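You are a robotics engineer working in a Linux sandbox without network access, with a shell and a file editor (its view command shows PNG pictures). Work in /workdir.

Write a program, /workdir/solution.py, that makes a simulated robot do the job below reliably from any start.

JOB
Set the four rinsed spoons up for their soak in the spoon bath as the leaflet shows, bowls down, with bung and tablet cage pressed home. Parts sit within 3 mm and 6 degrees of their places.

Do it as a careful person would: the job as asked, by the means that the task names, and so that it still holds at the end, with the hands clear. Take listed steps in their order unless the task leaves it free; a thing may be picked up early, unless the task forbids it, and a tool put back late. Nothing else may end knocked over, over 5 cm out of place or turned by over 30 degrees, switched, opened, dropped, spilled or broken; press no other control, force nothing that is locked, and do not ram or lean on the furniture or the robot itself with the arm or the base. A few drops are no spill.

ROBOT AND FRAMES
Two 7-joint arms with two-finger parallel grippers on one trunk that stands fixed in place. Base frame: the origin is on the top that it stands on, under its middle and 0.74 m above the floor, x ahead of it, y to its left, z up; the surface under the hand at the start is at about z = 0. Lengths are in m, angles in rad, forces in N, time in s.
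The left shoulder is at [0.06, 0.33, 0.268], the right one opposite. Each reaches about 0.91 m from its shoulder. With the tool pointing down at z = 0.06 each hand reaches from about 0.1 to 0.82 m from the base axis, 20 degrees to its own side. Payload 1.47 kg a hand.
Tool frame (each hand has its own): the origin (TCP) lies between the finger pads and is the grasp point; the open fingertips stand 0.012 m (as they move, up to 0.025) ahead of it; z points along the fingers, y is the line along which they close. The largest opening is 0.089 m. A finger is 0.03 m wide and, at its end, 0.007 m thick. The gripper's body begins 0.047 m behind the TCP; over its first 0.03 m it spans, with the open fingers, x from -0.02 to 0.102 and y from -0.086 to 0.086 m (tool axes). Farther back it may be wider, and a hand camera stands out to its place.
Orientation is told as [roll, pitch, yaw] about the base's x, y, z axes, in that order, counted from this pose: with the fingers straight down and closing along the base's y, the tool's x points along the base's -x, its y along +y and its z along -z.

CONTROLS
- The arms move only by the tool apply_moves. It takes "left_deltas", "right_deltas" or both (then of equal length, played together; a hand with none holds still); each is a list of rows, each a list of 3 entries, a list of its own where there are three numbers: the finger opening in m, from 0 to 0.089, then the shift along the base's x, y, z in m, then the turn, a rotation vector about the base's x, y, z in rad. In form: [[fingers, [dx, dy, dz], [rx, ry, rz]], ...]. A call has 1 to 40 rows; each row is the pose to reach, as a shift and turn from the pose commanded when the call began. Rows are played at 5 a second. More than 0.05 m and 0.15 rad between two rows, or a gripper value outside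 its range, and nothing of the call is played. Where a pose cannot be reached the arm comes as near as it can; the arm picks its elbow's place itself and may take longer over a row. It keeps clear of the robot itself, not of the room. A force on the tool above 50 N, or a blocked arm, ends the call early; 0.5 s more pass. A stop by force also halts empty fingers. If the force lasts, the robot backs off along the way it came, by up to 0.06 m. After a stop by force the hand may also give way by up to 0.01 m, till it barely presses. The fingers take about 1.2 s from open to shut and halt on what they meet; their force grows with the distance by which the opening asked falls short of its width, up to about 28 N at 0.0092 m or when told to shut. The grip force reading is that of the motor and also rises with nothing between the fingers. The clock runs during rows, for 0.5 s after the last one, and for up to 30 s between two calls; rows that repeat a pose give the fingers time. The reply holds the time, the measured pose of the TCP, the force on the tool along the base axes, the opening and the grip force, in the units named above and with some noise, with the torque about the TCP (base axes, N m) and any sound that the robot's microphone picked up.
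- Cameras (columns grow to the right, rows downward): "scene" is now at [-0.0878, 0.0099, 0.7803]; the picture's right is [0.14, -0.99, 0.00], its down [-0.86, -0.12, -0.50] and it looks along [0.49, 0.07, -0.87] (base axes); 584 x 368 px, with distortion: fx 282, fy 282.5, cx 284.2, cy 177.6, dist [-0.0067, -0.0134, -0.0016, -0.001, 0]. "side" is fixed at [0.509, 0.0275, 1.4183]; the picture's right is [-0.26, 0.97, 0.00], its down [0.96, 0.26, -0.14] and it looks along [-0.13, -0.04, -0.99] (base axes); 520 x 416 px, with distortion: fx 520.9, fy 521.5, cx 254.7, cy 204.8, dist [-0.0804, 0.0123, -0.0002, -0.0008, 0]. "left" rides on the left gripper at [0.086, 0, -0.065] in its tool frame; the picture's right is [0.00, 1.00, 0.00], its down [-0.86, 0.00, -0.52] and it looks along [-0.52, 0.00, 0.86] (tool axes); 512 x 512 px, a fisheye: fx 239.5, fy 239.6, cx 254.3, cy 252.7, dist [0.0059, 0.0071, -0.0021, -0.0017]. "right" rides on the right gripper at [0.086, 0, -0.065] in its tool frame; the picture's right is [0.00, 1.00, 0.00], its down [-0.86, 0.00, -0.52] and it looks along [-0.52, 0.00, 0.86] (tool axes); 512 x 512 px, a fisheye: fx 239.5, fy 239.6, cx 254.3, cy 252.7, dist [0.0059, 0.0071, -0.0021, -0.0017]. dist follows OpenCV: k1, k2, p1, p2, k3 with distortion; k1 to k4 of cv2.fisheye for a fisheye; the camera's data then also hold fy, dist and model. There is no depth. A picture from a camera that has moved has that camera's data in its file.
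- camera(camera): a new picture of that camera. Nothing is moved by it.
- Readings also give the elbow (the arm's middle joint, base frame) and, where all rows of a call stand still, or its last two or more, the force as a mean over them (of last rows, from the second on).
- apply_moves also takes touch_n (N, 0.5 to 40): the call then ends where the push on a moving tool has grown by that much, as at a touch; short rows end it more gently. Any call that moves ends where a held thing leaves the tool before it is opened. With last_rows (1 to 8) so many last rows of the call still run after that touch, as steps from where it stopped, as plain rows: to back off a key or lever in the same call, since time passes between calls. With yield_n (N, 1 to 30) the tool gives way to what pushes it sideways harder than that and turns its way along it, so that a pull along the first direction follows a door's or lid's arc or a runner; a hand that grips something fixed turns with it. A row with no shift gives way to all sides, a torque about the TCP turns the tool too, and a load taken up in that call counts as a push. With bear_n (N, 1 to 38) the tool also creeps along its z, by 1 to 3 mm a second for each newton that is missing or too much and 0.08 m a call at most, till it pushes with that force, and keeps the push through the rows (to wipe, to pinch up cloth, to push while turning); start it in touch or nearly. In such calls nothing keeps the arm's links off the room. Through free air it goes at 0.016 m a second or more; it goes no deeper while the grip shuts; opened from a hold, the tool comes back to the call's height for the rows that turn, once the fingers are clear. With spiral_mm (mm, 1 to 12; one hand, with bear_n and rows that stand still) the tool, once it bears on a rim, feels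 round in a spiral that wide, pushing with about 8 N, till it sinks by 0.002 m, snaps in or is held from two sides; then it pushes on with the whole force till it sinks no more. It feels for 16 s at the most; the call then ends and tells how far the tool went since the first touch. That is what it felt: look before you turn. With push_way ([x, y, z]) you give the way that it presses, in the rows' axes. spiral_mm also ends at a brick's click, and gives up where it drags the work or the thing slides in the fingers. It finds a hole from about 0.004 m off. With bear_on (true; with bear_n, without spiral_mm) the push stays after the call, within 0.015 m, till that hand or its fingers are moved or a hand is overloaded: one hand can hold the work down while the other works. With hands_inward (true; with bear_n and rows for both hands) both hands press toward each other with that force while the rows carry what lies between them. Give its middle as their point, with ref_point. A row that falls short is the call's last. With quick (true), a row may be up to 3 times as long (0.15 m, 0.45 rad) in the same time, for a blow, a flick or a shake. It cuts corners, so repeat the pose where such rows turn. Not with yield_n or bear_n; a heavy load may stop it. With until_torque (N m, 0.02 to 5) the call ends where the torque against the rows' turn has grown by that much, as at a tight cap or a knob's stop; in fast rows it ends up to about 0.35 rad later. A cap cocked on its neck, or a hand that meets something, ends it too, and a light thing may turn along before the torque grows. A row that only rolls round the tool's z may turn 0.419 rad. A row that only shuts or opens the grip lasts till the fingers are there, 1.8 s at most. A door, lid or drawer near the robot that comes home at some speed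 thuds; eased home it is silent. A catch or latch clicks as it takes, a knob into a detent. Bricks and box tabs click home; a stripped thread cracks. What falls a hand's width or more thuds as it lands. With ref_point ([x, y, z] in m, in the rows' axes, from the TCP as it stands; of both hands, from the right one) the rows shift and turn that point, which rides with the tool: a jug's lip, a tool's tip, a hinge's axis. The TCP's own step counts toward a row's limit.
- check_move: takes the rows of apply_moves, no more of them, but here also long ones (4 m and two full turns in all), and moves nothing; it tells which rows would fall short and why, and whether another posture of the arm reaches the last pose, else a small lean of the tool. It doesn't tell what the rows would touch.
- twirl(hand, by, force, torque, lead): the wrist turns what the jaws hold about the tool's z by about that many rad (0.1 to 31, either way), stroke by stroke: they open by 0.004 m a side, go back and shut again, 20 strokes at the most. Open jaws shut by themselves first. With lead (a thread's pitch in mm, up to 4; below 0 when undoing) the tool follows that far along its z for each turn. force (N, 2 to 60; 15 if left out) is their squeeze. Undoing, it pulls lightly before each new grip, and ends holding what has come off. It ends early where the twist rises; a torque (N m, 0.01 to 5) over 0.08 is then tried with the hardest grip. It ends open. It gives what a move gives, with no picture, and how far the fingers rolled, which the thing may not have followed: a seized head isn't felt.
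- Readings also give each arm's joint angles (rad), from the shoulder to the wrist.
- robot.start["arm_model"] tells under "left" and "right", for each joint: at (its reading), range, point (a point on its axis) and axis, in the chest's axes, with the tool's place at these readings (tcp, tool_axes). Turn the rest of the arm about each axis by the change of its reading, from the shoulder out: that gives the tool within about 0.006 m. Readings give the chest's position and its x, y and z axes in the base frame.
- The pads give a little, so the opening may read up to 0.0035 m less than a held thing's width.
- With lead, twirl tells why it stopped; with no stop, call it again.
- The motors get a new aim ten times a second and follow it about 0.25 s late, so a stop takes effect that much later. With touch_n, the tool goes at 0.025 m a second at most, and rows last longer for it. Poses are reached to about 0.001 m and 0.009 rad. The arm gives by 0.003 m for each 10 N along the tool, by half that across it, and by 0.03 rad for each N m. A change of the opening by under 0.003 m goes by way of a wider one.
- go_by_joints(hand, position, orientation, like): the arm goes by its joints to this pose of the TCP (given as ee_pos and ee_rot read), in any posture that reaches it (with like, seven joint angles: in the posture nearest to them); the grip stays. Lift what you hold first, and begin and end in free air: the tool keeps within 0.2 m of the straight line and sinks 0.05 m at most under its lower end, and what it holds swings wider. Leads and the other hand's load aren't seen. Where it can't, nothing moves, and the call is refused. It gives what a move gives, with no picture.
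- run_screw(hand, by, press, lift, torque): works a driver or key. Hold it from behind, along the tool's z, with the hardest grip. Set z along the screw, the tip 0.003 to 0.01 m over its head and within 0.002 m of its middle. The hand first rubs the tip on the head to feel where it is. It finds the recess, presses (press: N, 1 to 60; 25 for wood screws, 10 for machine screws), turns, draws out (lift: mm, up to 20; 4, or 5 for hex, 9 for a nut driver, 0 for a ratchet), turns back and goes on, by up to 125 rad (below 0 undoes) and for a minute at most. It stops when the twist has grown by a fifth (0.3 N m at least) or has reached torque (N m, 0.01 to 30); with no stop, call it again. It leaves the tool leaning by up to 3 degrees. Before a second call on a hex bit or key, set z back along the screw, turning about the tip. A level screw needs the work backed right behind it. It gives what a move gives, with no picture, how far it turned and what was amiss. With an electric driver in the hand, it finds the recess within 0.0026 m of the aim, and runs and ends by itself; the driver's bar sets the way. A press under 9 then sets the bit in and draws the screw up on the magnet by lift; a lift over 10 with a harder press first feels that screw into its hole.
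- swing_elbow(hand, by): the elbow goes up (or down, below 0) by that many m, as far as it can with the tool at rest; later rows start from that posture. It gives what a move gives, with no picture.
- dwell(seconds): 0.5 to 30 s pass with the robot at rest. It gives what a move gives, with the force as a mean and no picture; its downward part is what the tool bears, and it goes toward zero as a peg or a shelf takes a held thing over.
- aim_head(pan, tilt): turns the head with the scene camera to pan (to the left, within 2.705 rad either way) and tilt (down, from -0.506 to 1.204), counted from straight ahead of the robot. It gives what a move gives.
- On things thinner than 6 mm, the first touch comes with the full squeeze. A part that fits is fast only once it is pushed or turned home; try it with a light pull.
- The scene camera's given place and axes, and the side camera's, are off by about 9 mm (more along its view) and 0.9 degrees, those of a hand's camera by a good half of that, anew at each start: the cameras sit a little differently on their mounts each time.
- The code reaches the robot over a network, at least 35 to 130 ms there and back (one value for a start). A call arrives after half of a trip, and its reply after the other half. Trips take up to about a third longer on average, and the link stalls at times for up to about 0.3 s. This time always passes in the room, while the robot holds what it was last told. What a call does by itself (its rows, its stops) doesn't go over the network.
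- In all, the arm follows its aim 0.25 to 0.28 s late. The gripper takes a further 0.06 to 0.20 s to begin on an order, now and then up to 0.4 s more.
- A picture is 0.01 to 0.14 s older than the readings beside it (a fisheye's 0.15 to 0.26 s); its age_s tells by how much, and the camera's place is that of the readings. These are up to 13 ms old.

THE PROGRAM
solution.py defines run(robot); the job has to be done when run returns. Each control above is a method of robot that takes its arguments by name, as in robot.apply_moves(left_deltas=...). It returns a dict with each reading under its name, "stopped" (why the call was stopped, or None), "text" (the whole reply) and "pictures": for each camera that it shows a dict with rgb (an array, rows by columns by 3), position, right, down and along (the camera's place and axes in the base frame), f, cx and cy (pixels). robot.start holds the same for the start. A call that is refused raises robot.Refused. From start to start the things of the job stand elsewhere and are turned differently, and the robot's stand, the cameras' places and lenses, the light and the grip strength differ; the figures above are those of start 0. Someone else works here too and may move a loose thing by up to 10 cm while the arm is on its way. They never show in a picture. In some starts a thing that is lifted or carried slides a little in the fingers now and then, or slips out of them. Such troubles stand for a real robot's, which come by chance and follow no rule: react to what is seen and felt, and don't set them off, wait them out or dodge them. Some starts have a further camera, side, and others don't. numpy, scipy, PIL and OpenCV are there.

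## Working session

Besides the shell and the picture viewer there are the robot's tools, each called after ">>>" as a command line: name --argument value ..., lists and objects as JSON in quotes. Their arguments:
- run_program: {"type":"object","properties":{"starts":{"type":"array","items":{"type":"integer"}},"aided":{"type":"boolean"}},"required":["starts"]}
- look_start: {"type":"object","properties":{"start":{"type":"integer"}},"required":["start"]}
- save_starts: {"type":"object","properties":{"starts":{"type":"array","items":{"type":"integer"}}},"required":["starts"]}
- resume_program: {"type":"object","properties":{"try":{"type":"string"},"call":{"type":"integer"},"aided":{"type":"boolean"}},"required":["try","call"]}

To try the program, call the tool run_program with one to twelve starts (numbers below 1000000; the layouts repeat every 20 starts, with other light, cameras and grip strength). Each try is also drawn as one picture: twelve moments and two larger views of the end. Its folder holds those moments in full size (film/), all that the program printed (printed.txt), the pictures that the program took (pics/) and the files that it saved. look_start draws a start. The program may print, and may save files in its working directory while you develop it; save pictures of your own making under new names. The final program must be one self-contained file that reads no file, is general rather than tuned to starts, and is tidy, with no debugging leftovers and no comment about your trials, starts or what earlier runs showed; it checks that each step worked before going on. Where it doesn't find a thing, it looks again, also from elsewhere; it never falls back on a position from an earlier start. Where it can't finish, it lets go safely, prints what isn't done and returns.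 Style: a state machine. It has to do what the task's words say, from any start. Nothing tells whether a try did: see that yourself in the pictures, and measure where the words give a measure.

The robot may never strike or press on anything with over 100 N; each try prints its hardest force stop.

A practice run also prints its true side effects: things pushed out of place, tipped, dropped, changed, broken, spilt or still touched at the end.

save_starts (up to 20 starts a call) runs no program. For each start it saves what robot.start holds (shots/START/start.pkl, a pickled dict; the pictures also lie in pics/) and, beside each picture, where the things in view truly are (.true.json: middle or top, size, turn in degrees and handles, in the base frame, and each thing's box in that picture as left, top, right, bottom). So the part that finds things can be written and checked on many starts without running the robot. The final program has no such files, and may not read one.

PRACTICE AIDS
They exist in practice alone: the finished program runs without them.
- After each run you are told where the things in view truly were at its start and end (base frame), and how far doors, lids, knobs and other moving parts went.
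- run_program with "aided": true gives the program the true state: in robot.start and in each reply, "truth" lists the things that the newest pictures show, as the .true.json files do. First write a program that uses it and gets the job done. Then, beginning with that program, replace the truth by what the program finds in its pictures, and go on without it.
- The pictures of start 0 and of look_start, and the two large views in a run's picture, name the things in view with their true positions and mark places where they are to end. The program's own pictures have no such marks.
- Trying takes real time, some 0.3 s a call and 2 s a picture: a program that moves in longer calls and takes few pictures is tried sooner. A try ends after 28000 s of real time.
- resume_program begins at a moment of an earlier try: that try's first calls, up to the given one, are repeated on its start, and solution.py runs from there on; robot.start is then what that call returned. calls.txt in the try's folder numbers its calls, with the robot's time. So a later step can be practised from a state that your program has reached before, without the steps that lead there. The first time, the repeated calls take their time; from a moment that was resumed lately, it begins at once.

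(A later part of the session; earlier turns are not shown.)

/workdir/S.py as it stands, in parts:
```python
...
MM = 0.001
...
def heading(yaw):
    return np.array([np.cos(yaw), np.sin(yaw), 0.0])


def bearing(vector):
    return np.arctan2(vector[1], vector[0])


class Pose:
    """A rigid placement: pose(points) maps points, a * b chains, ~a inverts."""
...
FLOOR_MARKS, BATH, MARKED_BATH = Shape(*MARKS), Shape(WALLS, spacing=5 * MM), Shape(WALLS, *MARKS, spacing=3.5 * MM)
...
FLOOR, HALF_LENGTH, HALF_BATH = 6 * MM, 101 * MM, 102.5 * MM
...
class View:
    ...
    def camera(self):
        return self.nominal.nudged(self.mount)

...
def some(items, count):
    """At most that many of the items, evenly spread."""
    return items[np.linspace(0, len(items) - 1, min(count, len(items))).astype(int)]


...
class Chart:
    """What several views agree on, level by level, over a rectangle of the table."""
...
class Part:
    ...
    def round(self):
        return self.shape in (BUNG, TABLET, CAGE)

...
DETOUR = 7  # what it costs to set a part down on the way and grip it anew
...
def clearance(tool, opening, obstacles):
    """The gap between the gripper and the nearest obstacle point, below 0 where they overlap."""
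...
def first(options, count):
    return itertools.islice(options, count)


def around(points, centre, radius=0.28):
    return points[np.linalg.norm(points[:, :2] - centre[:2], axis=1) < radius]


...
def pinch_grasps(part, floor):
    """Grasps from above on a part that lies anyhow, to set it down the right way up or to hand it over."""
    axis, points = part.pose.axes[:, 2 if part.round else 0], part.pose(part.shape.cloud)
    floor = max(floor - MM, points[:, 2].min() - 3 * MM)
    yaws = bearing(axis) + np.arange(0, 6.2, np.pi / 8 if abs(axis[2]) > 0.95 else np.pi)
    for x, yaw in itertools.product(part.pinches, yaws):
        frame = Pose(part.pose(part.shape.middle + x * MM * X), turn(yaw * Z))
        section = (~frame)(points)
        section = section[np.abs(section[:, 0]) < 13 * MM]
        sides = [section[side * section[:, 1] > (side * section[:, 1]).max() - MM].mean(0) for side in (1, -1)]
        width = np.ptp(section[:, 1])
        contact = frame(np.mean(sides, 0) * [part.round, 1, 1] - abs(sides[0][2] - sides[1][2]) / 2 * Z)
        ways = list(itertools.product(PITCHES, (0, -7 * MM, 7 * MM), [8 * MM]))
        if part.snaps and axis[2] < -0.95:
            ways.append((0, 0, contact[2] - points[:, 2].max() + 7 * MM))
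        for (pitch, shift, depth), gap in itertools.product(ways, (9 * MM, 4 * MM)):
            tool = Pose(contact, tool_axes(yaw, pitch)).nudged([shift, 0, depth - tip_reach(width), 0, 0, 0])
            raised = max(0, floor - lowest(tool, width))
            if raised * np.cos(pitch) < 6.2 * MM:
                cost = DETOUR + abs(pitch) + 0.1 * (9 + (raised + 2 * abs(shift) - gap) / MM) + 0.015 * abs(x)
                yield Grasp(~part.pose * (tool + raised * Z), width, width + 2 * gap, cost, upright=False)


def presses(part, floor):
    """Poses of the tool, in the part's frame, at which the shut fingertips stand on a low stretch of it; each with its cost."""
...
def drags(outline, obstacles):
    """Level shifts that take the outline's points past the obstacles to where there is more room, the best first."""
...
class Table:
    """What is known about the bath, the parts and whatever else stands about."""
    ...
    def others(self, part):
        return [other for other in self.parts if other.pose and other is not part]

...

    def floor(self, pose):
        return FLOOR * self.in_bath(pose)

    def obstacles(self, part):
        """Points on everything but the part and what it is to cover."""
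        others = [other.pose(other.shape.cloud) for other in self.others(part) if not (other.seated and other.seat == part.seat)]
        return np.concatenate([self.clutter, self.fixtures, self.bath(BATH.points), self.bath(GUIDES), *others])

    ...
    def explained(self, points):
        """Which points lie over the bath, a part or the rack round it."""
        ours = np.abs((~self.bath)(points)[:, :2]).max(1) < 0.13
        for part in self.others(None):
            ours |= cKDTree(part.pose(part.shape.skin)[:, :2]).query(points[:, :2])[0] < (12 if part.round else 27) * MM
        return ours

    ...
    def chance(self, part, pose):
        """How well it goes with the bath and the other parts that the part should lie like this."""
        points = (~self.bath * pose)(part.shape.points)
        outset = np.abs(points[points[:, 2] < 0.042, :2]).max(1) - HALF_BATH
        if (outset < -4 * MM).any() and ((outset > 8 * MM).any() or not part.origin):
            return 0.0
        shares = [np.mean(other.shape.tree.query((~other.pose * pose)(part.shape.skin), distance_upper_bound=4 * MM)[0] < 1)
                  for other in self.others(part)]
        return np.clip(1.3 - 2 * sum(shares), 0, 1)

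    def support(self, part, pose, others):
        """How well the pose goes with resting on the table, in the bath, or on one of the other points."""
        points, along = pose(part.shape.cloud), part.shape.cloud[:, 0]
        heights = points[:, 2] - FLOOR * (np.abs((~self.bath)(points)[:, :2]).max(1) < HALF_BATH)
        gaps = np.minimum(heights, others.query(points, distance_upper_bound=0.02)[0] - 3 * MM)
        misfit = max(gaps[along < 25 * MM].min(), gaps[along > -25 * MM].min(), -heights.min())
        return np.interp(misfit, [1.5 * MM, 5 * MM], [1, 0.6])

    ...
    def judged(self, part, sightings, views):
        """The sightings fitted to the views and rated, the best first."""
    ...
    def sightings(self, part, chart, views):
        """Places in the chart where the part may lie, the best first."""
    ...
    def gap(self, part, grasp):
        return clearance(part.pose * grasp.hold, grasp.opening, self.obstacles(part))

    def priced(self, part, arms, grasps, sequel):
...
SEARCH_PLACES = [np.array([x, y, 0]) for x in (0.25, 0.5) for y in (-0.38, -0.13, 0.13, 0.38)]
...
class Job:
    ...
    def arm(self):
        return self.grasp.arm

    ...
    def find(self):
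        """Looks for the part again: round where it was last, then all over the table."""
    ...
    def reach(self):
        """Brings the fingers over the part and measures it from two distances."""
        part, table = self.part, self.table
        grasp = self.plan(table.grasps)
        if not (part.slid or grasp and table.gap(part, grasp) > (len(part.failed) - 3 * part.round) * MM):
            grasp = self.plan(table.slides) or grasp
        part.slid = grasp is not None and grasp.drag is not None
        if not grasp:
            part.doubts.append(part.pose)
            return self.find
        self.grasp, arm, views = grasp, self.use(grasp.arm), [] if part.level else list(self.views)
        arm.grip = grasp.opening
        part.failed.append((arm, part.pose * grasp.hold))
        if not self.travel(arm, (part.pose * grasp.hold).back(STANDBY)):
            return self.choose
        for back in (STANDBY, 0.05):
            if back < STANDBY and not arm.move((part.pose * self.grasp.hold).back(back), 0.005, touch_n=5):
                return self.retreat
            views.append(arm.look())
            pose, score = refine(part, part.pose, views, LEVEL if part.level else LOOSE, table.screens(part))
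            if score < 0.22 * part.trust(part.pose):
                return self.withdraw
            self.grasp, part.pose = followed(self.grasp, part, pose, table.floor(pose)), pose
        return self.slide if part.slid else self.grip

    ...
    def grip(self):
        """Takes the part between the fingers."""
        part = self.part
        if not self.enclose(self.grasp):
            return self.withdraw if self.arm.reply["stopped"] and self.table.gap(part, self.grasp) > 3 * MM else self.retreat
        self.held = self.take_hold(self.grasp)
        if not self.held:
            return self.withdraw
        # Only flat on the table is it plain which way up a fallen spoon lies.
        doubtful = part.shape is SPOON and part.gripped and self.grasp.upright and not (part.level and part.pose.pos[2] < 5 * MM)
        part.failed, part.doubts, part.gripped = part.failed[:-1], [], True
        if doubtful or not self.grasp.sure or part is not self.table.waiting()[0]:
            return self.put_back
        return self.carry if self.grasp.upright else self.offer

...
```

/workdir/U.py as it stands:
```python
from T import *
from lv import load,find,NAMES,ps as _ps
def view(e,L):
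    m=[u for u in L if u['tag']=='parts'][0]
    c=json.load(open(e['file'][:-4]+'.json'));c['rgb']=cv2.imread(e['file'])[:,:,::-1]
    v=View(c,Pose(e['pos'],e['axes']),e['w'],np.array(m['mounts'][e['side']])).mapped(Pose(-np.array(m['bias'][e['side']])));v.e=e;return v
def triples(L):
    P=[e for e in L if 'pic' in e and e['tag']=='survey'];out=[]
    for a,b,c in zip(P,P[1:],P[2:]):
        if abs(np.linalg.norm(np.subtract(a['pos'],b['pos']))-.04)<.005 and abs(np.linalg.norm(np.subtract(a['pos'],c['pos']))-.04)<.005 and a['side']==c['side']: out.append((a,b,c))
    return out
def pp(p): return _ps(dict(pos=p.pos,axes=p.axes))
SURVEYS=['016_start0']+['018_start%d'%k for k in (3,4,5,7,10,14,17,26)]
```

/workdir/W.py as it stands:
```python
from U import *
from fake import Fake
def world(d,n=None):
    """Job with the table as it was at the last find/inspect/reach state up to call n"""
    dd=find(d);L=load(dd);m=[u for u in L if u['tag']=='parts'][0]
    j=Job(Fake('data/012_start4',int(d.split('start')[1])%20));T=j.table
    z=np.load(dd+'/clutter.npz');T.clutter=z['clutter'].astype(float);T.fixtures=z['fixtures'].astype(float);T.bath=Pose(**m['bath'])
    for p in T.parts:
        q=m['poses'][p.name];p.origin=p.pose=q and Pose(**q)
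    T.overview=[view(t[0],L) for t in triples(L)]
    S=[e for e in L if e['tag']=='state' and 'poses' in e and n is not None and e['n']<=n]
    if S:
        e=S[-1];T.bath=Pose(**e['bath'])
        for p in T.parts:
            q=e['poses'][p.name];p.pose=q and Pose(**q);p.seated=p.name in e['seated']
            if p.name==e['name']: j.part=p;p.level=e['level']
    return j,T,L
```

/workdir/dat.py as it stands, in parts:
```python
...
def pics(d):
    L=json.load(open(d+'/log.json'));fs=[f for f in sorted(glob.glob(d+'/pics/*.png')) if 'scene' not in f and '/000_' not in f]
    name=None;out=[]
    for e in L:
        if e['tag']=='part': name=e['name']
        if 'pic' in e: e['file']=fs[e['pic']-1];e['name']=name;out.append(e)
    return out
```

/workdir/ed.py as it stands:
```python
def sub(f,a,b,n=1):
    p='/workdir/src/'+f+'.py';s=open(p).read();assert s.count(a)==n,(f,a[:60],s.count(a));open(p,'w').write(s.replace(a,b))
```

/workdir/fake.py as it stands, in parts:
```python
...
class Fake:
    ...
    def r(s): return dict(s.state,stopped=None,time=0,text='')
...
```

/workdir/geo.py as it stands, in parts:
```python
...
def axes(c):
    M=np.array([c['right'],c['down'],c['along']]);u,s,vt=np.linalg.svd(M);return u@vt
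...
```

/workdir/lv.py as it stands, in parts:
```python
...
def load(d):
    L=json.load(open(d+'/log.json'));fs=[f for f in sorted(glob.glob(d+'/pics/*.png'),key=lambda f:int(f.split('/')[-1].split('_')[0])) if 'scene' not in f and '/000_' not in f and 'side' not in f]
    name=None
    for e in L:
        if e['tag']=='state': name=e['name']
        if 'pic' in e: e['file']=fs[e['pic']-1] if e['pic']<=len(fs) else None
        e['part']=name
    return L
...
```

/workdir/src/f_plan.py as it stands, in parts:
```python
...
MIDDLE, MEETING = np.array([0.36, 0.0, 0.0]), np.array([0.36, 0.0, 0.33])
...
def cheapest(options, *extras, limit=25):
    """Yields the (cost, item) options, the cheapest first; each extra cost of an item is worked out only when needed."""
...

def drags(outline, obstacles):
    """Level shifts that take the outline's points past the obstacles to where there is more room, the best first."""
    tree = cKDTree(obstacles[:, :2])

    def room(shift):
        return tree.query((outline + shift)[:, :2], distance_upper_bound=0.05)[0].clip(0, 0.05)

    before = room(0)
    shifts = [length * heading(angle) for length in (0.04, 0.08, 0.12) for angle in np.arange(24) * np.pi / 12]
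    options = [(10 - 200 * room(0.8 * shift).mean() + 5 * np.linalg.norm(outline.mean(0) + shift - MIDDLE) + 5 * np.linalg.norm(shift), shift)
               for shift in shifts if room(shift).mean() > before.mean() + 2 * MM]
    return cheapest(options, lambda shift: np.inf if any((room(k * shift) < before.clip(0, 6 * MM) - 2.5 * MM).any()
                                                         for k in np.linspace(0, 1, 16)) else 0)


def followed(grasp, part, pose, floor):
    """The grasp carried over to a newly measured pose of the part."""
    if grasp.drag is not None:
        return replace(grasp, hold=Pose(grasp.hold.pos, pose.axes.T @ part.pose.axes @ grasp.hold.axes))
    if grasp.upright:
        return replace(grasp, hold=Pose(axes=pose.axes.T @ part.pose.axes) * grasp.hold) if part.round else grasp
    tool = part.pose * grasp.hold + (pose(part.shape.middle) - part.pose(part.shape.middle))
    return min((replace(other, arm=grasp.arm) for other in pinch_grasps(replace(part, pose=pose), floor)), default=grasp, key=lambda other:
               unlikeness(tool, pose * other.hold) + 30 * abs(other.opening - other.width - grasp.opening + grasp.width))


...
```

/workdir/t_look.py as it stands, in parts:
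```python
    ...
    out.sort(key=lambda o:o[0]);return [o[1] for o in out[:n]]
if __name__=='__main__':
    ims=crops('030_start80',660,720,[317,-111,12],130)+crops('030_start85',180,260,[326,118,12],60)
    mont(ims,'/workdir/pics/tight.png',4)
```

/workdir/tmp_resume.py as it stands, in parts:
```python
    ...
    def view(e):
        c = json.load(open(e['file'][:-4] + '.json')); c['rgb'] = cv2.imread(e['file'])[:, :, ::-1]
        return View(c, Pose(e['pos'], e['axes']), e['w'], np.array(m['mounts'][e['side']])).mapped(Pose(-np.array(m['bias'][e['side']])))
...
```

View /workdir/pics/tight.png

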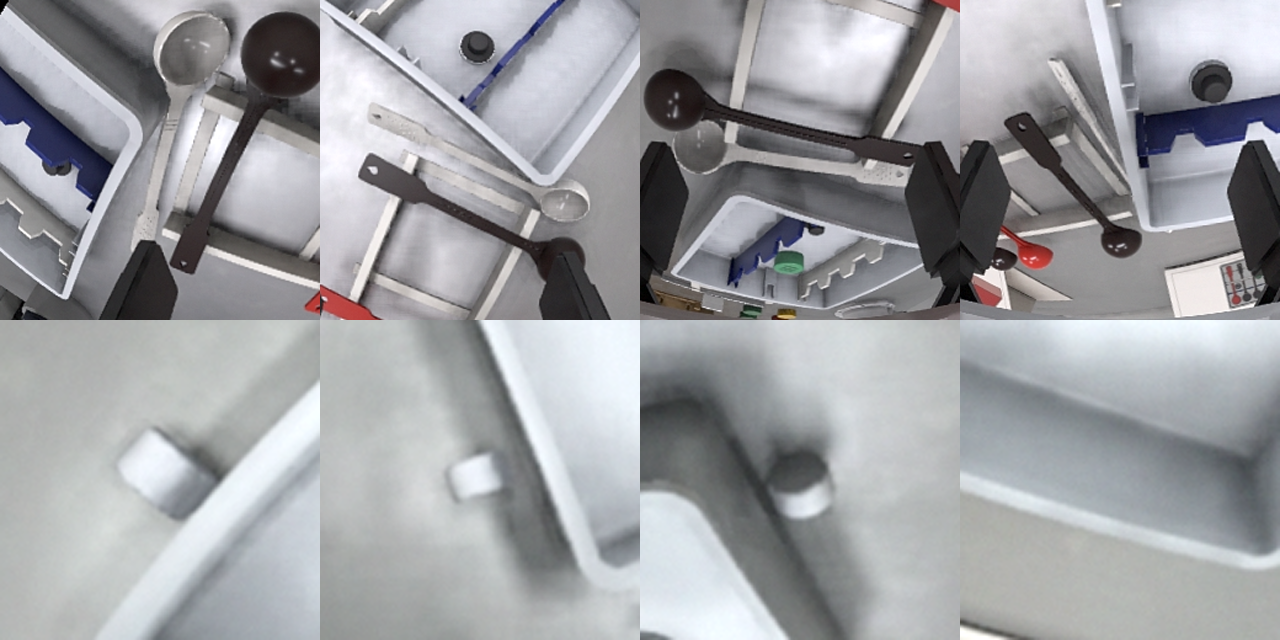

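```bash
cd /workdir; cat > tmp_e.py <<'EOF'
from ed import sub
sub('g_table', '''        points = (~self.bath * pose)(part.shape.points)
        outset = np.abs(points[points[:, 2] < 0.042, :2]).max(1) - HALF_BATH
        if (outset < -4 * MM).any() and ((outset > 8 * MM).any() or not part.origin):
            return 0.0
        shares = [np.mean(other.shape.tree.query((~other.pose * pose)(part.shape.skin), distance_upper_bound=4 * MM)[0] < 1)
                  for other in self.others(part)]
        return np.clip(1.3 - 2 * sum(shares), 0, 1)
''', '''        points, skin = pose(part.shape.points), pose(part.shape.skin)
        low = self.outset(points[points[:, 2] < 0.042])
        if (low < -4 * MM).any() and ((low > 8 * MM).any() or not part.origin):
            return 0.0
        in_parts = sum(np.mean(other.shape.tree.query((~other.pose)(skin), distance_upper_bound=4 * MM)[0] < 1) for other in self.others(part))
        in_rim = np.mean((np.abs(self.outset(skin) - 4 * MM) < 5 * MM) & (np.abs(skin[:, 2] - 0.05) < 3.5 * MM))
        squash = [1, 1, 0.25]
        in_racks = np.mean(cKDTree(self.fixtures * squash).query((skin + 13 * MM * Z) * squash, distance_upper_bound=3.5 * MM)[0] < 1)
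        return np.clip(1.3 - 2 * in_parts - 7 * in_rim - 1.5 * in_racks, 0, 1)
''')
sub('g_table', '''    def floor(self, pose):''', '''    def outset(self, points):
        """How far the points lie outside the inner face of the bath's wall."""
        return (np.abs((~self.bath)(points)[:, :2]) - [HALF_BATH, HALF_BATH + 2 * MM]).max(1)

    def floor(self, pose):''')
sub('g_table', "FLOOR * (np.abs((~self.bath)(points)[:, :2]).max(1) < HALF_BATH)", "FLOOR * (self.outset(points) < 0)")
sub('g_table', "grasp.opening, self.obstacles(part))\n", "grasp.opening, around(self.obstacles(part), part.pose.pos))\n")
sub('f_plan', '''    yaws = bearing(axis) + np.arange(0, 6.2, np.pi / 8 if abs(axis[2]) > 0.95 else np.pi)
''', '''    yaws = bearing(axis) + np.arange(0, 6.2, np.pi / (8 if abs(axis[2]) > 0.95 else 2 if part.round else 1))
''')
sub('f_plan', "+ 0.015 * abs(x)\n                yield", "+ 0.015 * abs(x)\n                cost += DETOUR * (tool.axes[:, 1] @ axis) ** 2\n                yield")
EOF
python3 tmp_e.py
cat > t_refind.py <<'EOF'
"""replay the searches of logged find states with the present code"""
from W import *
import S
def replay(run,only=None,a=0,b=1e9,rounds=99,verbose=False):
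    dd=find(run);L=load(dd)
    for i,e in enumerate(L):
        if not(e['tag']=='state' and e['state']=='find' and a<=e['n']<=b and (not only or only in e['name'])): continue
        j,T,_=world(run,e['n']);part=j.part;part.pose=Pose(**e['pose']);pics=[];k=0;found=None
        end=next(m for m in range(i+1,len(L)) if L[m]['tag']=='state')
        nxt=[u for u in L[end:end+400] if u['tag']=='state'][:12];names=[u['state'] for u in nxt]
        g=next((m for m,s in enumerate(names) if s in('withdraw','retreat','find','offer','carry','put_back','slide')),None)
        truth=Pose(**nxt[g-1]['pose']) if g and names[g] in('offer','carry','put_back','slide') and nxt[g-1]['name']==e['name'] and nxt[g-1]['state'] in('grip','reach') else None
        old=[];new=[]
        for u in L[i:end]:
            if 'pic' in u: pics.append(u)
            if u['tag']=='judged' and k<rounds:
                V=[view(p,L) for p in pics[-u['views']:]]
                if u['views']<=3:
                    place=np.mean([v.camera.pos for v in V],0)*[1,1,0];last=part.pose.pos
                    place=min([last,*SEARCH_PLACES],key=lambda p:np.linalg.norm((p-place)[:2])-(.1 if p is last and k<2 else 0))
                    found=r=T.sightings(part,Chart(V,place-.2,place+.2),V);k+=1
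                else: r=T.judged(part,found[:10],V)
                def d(q,p):
                    t='' if not truth else '*' if np.linalg.norm(p(part.shape.middle)-truth(part.shape.middle))<.012 and p.axes[:,2]@truth.axes[:,2]>.85 else 'x'
                    return f"{q:.2f}{t}"+(f" {pp(p)}" if verbose else '')
                old.append(d(u['found'][0][0],Pose(**u['found'][0][1])) if u['found'] else '-');new.append(' | '.join(d(s.quality,s.pose) for s in r[:3 if verbose else 1]))
        print(run,e['name'],e['n'],names[g] if g else None,*(['old',*old,'new',*new] if not verbose else ['\n   '+n for n in new]),flush=True)
if __name__=='__main__':
    for run in sys.argv[1:]: replay(run,rounds=3)
EOF
cat > tmp_a.py <<'EOF'
from t_refind import *
if sys.argv[1]=='1':
    old=Table.screens;Table.screens=lambda s,p:old(s,p)+[(BATH,s.bath)]
replay('030_start87','bar',1134,1134,verbose=True)
replay('030_start80','white',624,624,4,verbose=True)
replay('030_start85','tablet',155,155,3,verbose=True)
EOF
export OMP_NUM_THREADS=1; (python3 tmp_a.py 0 > /tmp/a.txt 2>&1 & python3 tmp_a.py 1 > /tmp/b.txt 2>&1; wait); cat /tmp/a.txt /tmp/b.txt
```

```text
030_start87 weight bar 1134 put_back 
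   0.65x [242.5  85.1  47.1] y118.7 t6.4 | 0.43x [249.7  70.7  55.1] y118.8 t144.8 | 0.42x [203.3 155.5  62. ] y118.2 t172.2 
   0.71x [242.1  84.8  47.2] y118.8 t5.4 | 0.47x [203.4 155.1  65.3] y118.9 t172.1 | 0.38x [248.7  72.5  55.1] y118.7 t153.6 
   0.89x [239.7  83.7  46. ] y-61.2 t4.6 | 0.48x [243.6  77.2  56.7] y-61.5 t174.5 | 0.45x [ 211.2 -122.     5.6] y-2.7 t90.6 
   1.01x [240.3  83.8  46.9] y-61.3 t5.6 | 0.61x [244.3  76.1  55.4] y-61.3 t174.4 | 0.32x [222.3 116.4  61.4] y-61.0 t142.8
030_start80 white spoon 624 retreat 
   0.30 [170.7  66.6  29.8] y-100.7 t53.4 | 0.21 [382.4  -8.3  61.6] y-102.9 t59.2 | 0.21 [246.2 -77.4  38.6] y-14.7 t64.7 
   0.22 [ 275.  -221.4   -0.7] y-89.0 t0.0 | 0.20 [320.9  -6.6  35.1] y-109.5 t64.0 | 0.19 [246.4  38.7  47.1] y68.2 t2.9 
   0.23 [245.   40.   45.8] y67.6 t7.0 | 0.19 [235.4  33.2  18.4] y-92.2 t0.1 | 0.19 [325.5   1.1   3.5] y-97.6 t0.0 
   0.36 [ 317.8 -111.6    8.8] y-1.8 t9.4 | 0.34 [ 317.4 -112.6   14.3] y0.3 t0.0 | 0.28 [ 316.9 -112.1   17.4] y-1.0 t171.7 
   0.33 [ 316.9 -111.3   10.1] y-1.8 t7.5 | 0.31 [ 317.4 -110.8   15.2] y-0.6 t57.6 | 0.27 [ 316.7 -112.9   17.4] y-0.9 t155.8 
   0.29 [560.2 -49.8  25.2] y-91.3 t74.1 | 0.25 [562.2 -59.6  23.7] y86.1 t61.9 | 0.20 [570.5  67.7  11.4] y-93.1 t73.6
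030_start85 tablet 155 retreat 
   0.34 [182.   96.4  14. ] y99.1 t53.5 | 0.25 [323.3 113.6   6.2] y0.0 t0.0 | 0.21 [322.5 112.4   7.4] y162.0 t33.0 
   0.51 [326.8 122.9  12.8] y-0.1 t90.9 | 0.21 [173.3 213.1   8.9] y178.4 t86.1 | 0.18 [183.8  96.7   4.2] y121.0 t33.2 
   0.45 [326.1 122.7  11.9] y-1.2 t90.6 | 0.15 [326.6 120.2   8.8] y0.0 t0.0 | 0.11 [182.4  96.8   3.9] y120.5 t37.8 
   0.46 [326.2 122.4  11.5] y-0.6 t89.8 | 0.38 [173.7 212.8   9.9] y178.6 t84.9 | 0.32 [182.   99.4  14.6] y121.8 t49.5
030_start87 weight bar 1134 put_back 
   0.65x [242.5  85.1  47.1] y118.7 t6.4 | 0.46x [203.2 155.7  61.9] y118.3 t172.0 | 0.43x [249.6  70.7  55. ] y118.8 t144.7 
   0.71x [242.1  84.8  47.2] y118.8 t5.4 | 0.38x [248.7  72.5  55.1] y118.7 t153.6 | 0.27x [228.  114.5  56.5] y-65.3 t80.9 
   0.89x [239.7  83.7  46. ] y-61.2 t4.6 | 0.50x [ 211.7 -120.2    7.2] y-2.9 t90.9 | 0.48x [243.6  77.2  56.7] y-61.5 t174.5 
   1.01x [240.3  83.8  46.9] y-61.3 t5.6 | 0.61x [244.3  76.1  55.4] y-61.3 t174.4 | 0.32x [222.3 116.4  61.4] y-61.0 t142.8
030_start80 white spoon 624 retreat 
   0.48 [168.6  66.5  26.3] y-102.2 t60.4 | 0.33 [245.3 -79.1  39.7] y-12.1 t71.4 | 0.28 [225.6  29.8  -0.5] y-91.8 t0.0 
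   0.24 [324.2   5.   12.2] y-92.7 t5.5 | 0.24 [226.8  36.2  -1.4] y-89.7 t0.0 | 0.22 [ 275.  -221.4   -0.7] y-89.0 t0.0 
   0.23 [245.   40.   45.8] y67.6 t7.0 | 0.20 [231.1  26.6  16.2] y-112.9 t0.0 | 0.20 [235.4  33.2  18.5] y-92.2 t0.1 
   0.37 [ 316.4 -111.6    8.4] y-1.7 t9.7 | 0.33 [ 317.4 -112.4   13.8] y0.2 t0.0 | 0.31 [ 316.6 -112.    17. ] y-1.1 t172.4 
   0.41 [ 316.5 -111.3   10.1] y-1.8 t7.4 | 0.38 [ 317.4 -110.8   15. ] y-0.6 t56.7 | 0.34 [ 316.7 -112.8   17.3] y-0.9 t155.8 
   0.29 [560.2 -49.8  25.2] y-91.3 t74.1 | 0.25 [562.2 -59.6  23.7] y86.1 t61.9 | 0.20 [570.5  67.7  11.4] y-93.1 t73.6
030_start85 tablet 155 retreat 
   0.34 [182.   96.4  14. ] y99.1 t53.6 | 0.25 [323.1 113.7   6.1] y0.0 t0.0 | 0.24 [226.7 168.2  35. ] y0.2 t91.3 
   0.51 [326.8 122.9  12.8] y-0.1 t90.9 | 0.28 [186.1  99.4   0.1] y-0.0 t0.0 | 0.21 [173.3 213.1   8.9] y178.4 t86.1 
   0.53 [326.  122.8  11.9] y-1.3 t90.6 | 0.20 [185.8  99.4  -0.2] y-0.1 t0.1 | 0.14 [182.   97.    4.2] y119.5 t39.8 
   0.53 [326.  122.5  11.8] y-0.9 t90.0 | 0.38 [173.7 212.8   9.9] y178.6 t84.9 | 0.32 [182.   99.4  14.6] y121.8 t49.5
```

```bash
cd /workdir; cat > tmp_a.py <<'EOF'
from W import *
for run,n in (('030_start85',382),('030_start85',397),('030_start80',830),('030_start80',846),('030_start80',867)):
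    j,T,L=world(run,n);p=j.part;ob=around(T.obstacles(p),p.pose.pos,.35)
    print(run,n,pp(p.pose),'lowest',round(1000*p.pose(p.shape.cloud)[:,2].min(),1))
    P=list(presses(p,0));D=list(first(drags(p.pose(some(p.shape.cloud,80)),ob),8))
    print('  presses',len(P),sorted([round(1000*clearance(p.pose*h,0,ob),1) for c,h in P])[-5:],'drags',[(round(c,1),(s[:2]*1000).round().tolist()) for c,s in D])
    for ways in (T.grasps,T.slides):
        t=time.time();r=list(first(ways(p,j.arms),2));print('  ',[(round(c,1),g.arm.side,g.upright,round(g.width*1000),round(1000*T.gap(p,g),1),g.drag) for c,g in r],round(time.time()-t,1))
    near=ob[np.linalg.norm(ob[:,:2]-p.pose.pos[:2],axis=1)<.04]
    if 'start85' in run and n==382: print((near*1000).round()[:40].tolist())
EOF
python3 tmp_a.py
```

```text
030_start85 382 [326.1 122.7  11.9] y-1.2 t90.6 lowest 0.8
  presses 24 [np.float32(0.4), np.float32(0.4), np.float32(0.4), np.float32(0.6), np.float32(0.6)] drags []
   [(np.float64(28.4), 'left', False, 13, np.float32(-6.5), None), (np.float64(28.5), 'left', False, 13, np.float32(-6.8), None)] 0.1
   [] 0.0
[[325.0, 153.0, 8.0], [328.0, 83.0, 23.0], [328.0, 87.0, 14.0], [329.0, 93.0, 15.0], [329.0, 97.0, 16.0], [330.0, 100.0, 23.0], [330.0, 103.0, 23.0], [327.0, 109.0, 22.0], [327.0, 111.0, 22.0], [327.0, 114.0, 8.0], [329.0, 149.0, 13.0], [329.0, 150.0, 12.0], [331.0, 97.0, 13.0], [332.0, 102.0, 16.0], [331.0, 104.0, 22.0], [332.0, 107.0, 16.0], [331.0, 110.0, 10.0], [331.0, 150.0, 13.0], [336.0, 101.0, 15.0], [336.0, 103.0, 15.0], [328.0, 83.0, 3.0], [330.0, 100.0, 3.0], [330.0, 103.0, 3.0], [327.0, 109.0, 2.0], [327.0, 111.0, 2.0], [331.0, 104.0, 2.0], [306.0, 92.0, -1.0], [305.0, 97.0, -1.0], [305.0, 102.0, -1.0], [305.0, 107.0, -1.0], [305.0, 112.0, -1.0], [305.0, 117.0, -1.0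], [304.0, 122.0, -1.0], [304.0, 127.0, -1.0], [304.0, 132.0, -1.0], [304.0, 137.0, -1.0], [303.0, 142.0, -1.0], [303.0, 147.0, -1.0], [303.0, 152.0, -1.0], [310.0, 87.0, 48.0]]
030_start85 397 [325.9 122.6  11.2] y0.4 t90.9 lowest 0.0
  presses 24 [np.float32(-0.3), np.float32(-0.3), np.float32(-0.3), np.float32(-0.1), np.float32(-0.1)] drags []
   [(np.float64(28.0), 'left', False, 13, np.float32(-6.6), None), (np.float64(28.3), 'right', False, 13, np.float32(-6.6), None)] 0.1
   [] 0.0
030_start80 830 [ 316.9 -111.3   10.5] y-1.8 t7.5 lowest 0.0
  presses 120 [np.float32(3.3), np.float32(4.0), np.float32(4.0), np.float32(4.1), np.float32(4.1)] drags []
   [(np.float64(18.8), 'right', True, 9, np.float32(-8.3), None), (np.float64(18.9), 'right', True, 9, np.float32(-8.3), None)] 0.5
   [] 0.0
030_start80 846 [ 317.5 -110.5   14.1] y-1.1 t48.1 lowest 1.6
  presses 118 [np.float32(6.3), np.float32(7.2), np.float32(7.2), np.float32(7.7), np.float32(7.7)] drags []
   [(np.float64(25.4), 'right', True, 9, np.float32(-4.8), None), (np.float64(26.1), 'right', True, 9, np.float32(-5.2), None)] 3.0
   [] 0.0
030_start80 867 [ 317.7 -110.7   14.1] y-1.1 t49.0 lowest 1.0
  presses 118 [np.float32(6.3), np.float32(7.2), np.float32(7.2), np.float32(7.5), np.float32(7.5)] drags []
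   [(np.float64(26.9), 'right', True, 9, np.float32(-5.6), None), (np.float64(27.0), 'right', True, 9, np.float32(-5.5), None)] 3.1
   [] 0.0
```

```bash
cd /workdir; cat > tmp_e.py <<'EOF'
from ed import sub
s=open('src/f_plan.py').read()
a=s.index('def drags(');b=s.index('def followed(')
s=s[:a]+'''def drags(points, obstacles):
    """Level shifts that take the points past the obstacles to where there is more room, the best first."""
    everything, low = cKDTree(obstacles[:, :2]), cKDTree(obstacles[obstacles[:, 2] < points[:, 2].max(), :2])

    def room(shift, tree=everything):
        return tree.query((points + shift)[:, :2], distance_upper_bound=0.05)[0].clip(0, 0.05)

    def rubbing(shift):
        gaps = np.array([room(k * shift, low) for k in np.linspace(0, 1, 16)])
        share = np.mean(gaps.min(0) < gaps[0].clip(0, 5 * MM) - 2.5 * MM)
        return 600 * share * np.linalg.norm(shift) if share < 0.3 else np.inf

    shifts = [length * heading(angle) for length in (0.04, 0.08, 0.12) for angle in np.arange(24) * np.pi / 12]
    return cheapest([(10 - 200 * room(0.8 * shift).mean() + 5 * np.linalg.norm(points.mean(0) + shift - MIDDLE) + 5 * np.linalg.norm(shift), shift)
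                     for shift in shifts if room(shift).mean() > room(0).mean() + 2 * MM], rubbing)


'''+s[b:]
open('src/f_plan.py','w').write(s)
sub('g_table', "ours = np.abs((~self.bath)(points)[:, :2]).max(1) < 0.13", "ours = self.outset(points) < 0.04")
EOF
python3 tmp_e.py; sed -i 's/j,T,L=world(run,n);p=j.part;/j,T,L=world(run,n);T.clutter=T.clutter[(T.outset(T.clutter)>.04)|(T.clutter[:,2]>LOW)];p=j.part;/; /start85. in run/d' tmp_a.py; python3 tmp_a.py
```

```text
030_start85 382 [326.1 122.7  11.9] y-1.2 t90.6 lowest 0.8
  presses 24 [np.float32(4.9), np.float32(5.0), np.float32(5.0), np.float32(9.0), np.float32(9.0)] drags [(np.float64(1.0), [80.0, 0.0]), (np.float64(1.1), [77.0, 21.0]), (np.float64(1.2), [69.0, 40.0]), (np.float64(1.3), [57.0, 57.0]), (np.float64(1.6), [40.0, 0.0]), (np.float64(1.6), [85.0, 85.0]), (np.float64(1.7), [40.0, 69.0]), (np.float64(1.7), [39.0, 10.0])]
   [(np.float64(15.0), 'left', False, 13, np.float32(10.8), None), (np.float64(15.1), 'left', False, 13, np.float32(5.7), None)] 0.1
   [(np.float64(2.9), 'left', False, 0, np.float32(9.0), array([0.1, 0.1, 0. ])), (np.float64(3.1), 'left', False, 0, np.float32(9.0), array([0., 0., 0.]))] 0.8
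030_start85 397 [325.9 122.6  11.2] y0.4 t90.9 lowest 0.0
  presses 24 [np.float32(4.9), np.float32(5.3), np.float32(5.3), np.float32(9.8), np.float32(9.8)] drags [(np.float64(1.0), [80.0, 0.0]), (np.float64(1.1), [77.0, 21.0]), (np.float64(1.2), [69.0, 40.0]), (np.float64(1.3), [57.0, 57.0]), (np.float64(1.6), [40.0, 0.0]), (np.float64(1.6), [85.0, 85.0]), (np.float64(1.7), [40.0, 69.0]), (np.float64(1.7), [39.0, 10.0])]
   [(np.float64(14.9), 'left', False, 13, np.float32(7.1), None), (np.float64(15.0), 'left', False, 13, np.float32(11.5), None)] 0.1
   [(np.float64(3.0), 'left', False, 0, np.float32(9.8), array([0., 0., 0.])), (np.float64(3.0), 'left', False, 0, np.float32(4.9), array([0.1, 0. , 0. ]))] 0.9
030_start80 830 [ 316.9 -111.3   10.5] y-1.8 t7.5 lowest 0.0
  presses 120 [np.float32(3.3), np.float32(4.0), np.float32(4.0), np.float32(4.1), np.float32(4.1)] drags [(np.float64(8.6), [40.0, 0.0]), (np.float64(9.0), [39.0, 10.0]), (np.float64(9.4), [80.0, 0.0]), (np.float64(11.3), [35.0, 20.0]), (np.float64(12.1), [28.0, 28.0]), (np.float64(13.7), [10.0, 39.0]), (np.float64(16.6), [120.0, 0.0]), (np.float64(16.7), [77.0, -21.0])]
   [(np.float64(18.8), 'right', True, 9, np.float32(-8.3), None), (np.float64(18.9), 'right', True, 9, np.float32(-8.3), None)] 0.5
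   [(np.float64(24.2), 'right', False, 0, np.float32(2.3), array([ 0.1, -0. ,  0. ])), (np.float64(24.2), 'right', False, 0, np.float32(2.3), array([ 0.1, -0. ,  0. ]))] 9.2
030_start80 846 [ 317.5 -110.5   14.1] y-1.1 t48.1 lowest 1.6
  presses 118 [np.float32(6.3), np.float32(7.2), np.float32(7.2), np.float32(7.7), np.float32(7.7)] drags [(np.float64(9.2), [39.0, 10.0]), (np.float64(9.6), [80.0, 0.0]), (np.float64(9.7), [40.0, 0.0]), (np.float64(11.2), [35.0, 20.0]), (np.float64(12.7), [28.0, 28.0]), (np.float64(13.9), [120.0, 0.0]), (np.float64(17.8), [77.0, 21.0]), (np.float64(22.8), [104.0, 60.0])]
   [(np.float64(25.4), 'right', True, 9, np.float32(-4.8), None), (np.float64(26.1), 'right', True, 9, np.float32(-5.2), None)] 3.0
   [(np.float64(13.5), 'right', False, 0, np.float32(5.7), array([0., 0., 0.])), (np.float64(13.5), 'right', False, 0, np.float32(5.7), array([0., 0., 0.]))] 2.1
030_start80 867 [ 317.7 -110.7   14.1] y-1.1 t49.0 lowest 1.0
  presses 118 [np.float32(6.3), np.float32(7.2), np.float32(7.2), np.float32(7.5), np.float32(7.5)] drags [(np.float64(9.0), [39.0, 10.0]), (np.float64(9.4), [40.0, 0.0]), (np.float64(9.6), [80.0, 0.0]), (np.float64(11.2), [35.0, 20.0]), (np.float64(12.7), [28.0, 28.0]), (np.float64(13.0), [120.0, 0.0]), (np.float64(17.3), [77.0, 21.0]), (np.float64(19.6), [21.0, 77.0])]
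   [(np.float64(26.9), 'right', True, 9, np.float32(-5.6), None), (np.float64(27.0), 'right', True, 9, np.float32(-5.5), None)] 3.1
   [(np.float64(13.2), 'right', False, 0, np.float32(5.5), array([0., 0., 0.])), (np.float64(13.2), 'right', False, 0, np.float32(5.5), array([0., 0., 0.]))] 2.0
```

```bash
cd /workdir; ls; cat build.sh; wc -l src/*; ls runs | tail -20; ls data | tail -30
```

```text
K.py
S.py
T.py
U.py
W.py
__pycache__
ba.py
build.sh
cal.pkl
dat.py
data
detail.py
ed.py
fake.py
fit0.py
fs.py
geo.py
lib0.py
lv.py
mont.py
old4
old5
old6
old7
pics
q.py
runs
seq.py
shots
showlog.py
solution.py
src
start0
t_bar.py
t_cage.py
t_cal.py
t_cal2.py
t_clut.py
t_clut2.py
t_col.py
t_dome.py
t_err.py
t_fall.py
t_fall2.py
t_feel.py
t_fit.py
t_hand.py
t_home.py
t_ik.py
t_look.py
t_q.py
t_rack.py
t_rank.py
t_refind.py
t_rel.py
t_rel2.py
t_rel3.py
t_search.py
t_shape.py
t_show.py
t_slide.py
t_st.py
t_tight.py
tmp_a.py
tmp_b.py
tmp_e.py
tmp_place.py
tmp_probe.py
tmp_resume.py
#!/bin/bash
cd /workdir
if [ "$1" = final ]; then cat src/[a-z]_*.py > solution.py; else cat src/[a-z]_*.py src/dbg.py > solution.py; echo "$1" >> solution.py; fi
python3 -c "import solution" && wc -l solution.py
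  175 src/a_geometry.py
  140 src/b_vision.py
  183 src/c_search.py
  186 src/d_arm.py
   83 src/dbg.py
  145 src/e_parts.py
  236 src/f_plan.py
  212 src/g_table.py
  486 src/h_job.py
 1846 total
026_start68
026_start69
026_start70
026_start71
026_start72
026_start73
026_start74
026_start75
026_start77
027_start77
028_start77
029_start77
030_start78
030_start79
030_start80
030_start82
030_start85
030_start87
030_start93
030_start97
023_start0
024_start0
025_start36
025_start42
025_start46
025_start60
025_start61
025_start63
026_start64
026_start65
026_start67
026_start68
026_start69
026_start70
026_start71
026_start72
026_start73
026_start74
026_start75
026_start77
030_start78
030_start79
030_start80
030_start82
030_start85
030_start87
030_start93
030_start97
check.json
check2.json
```

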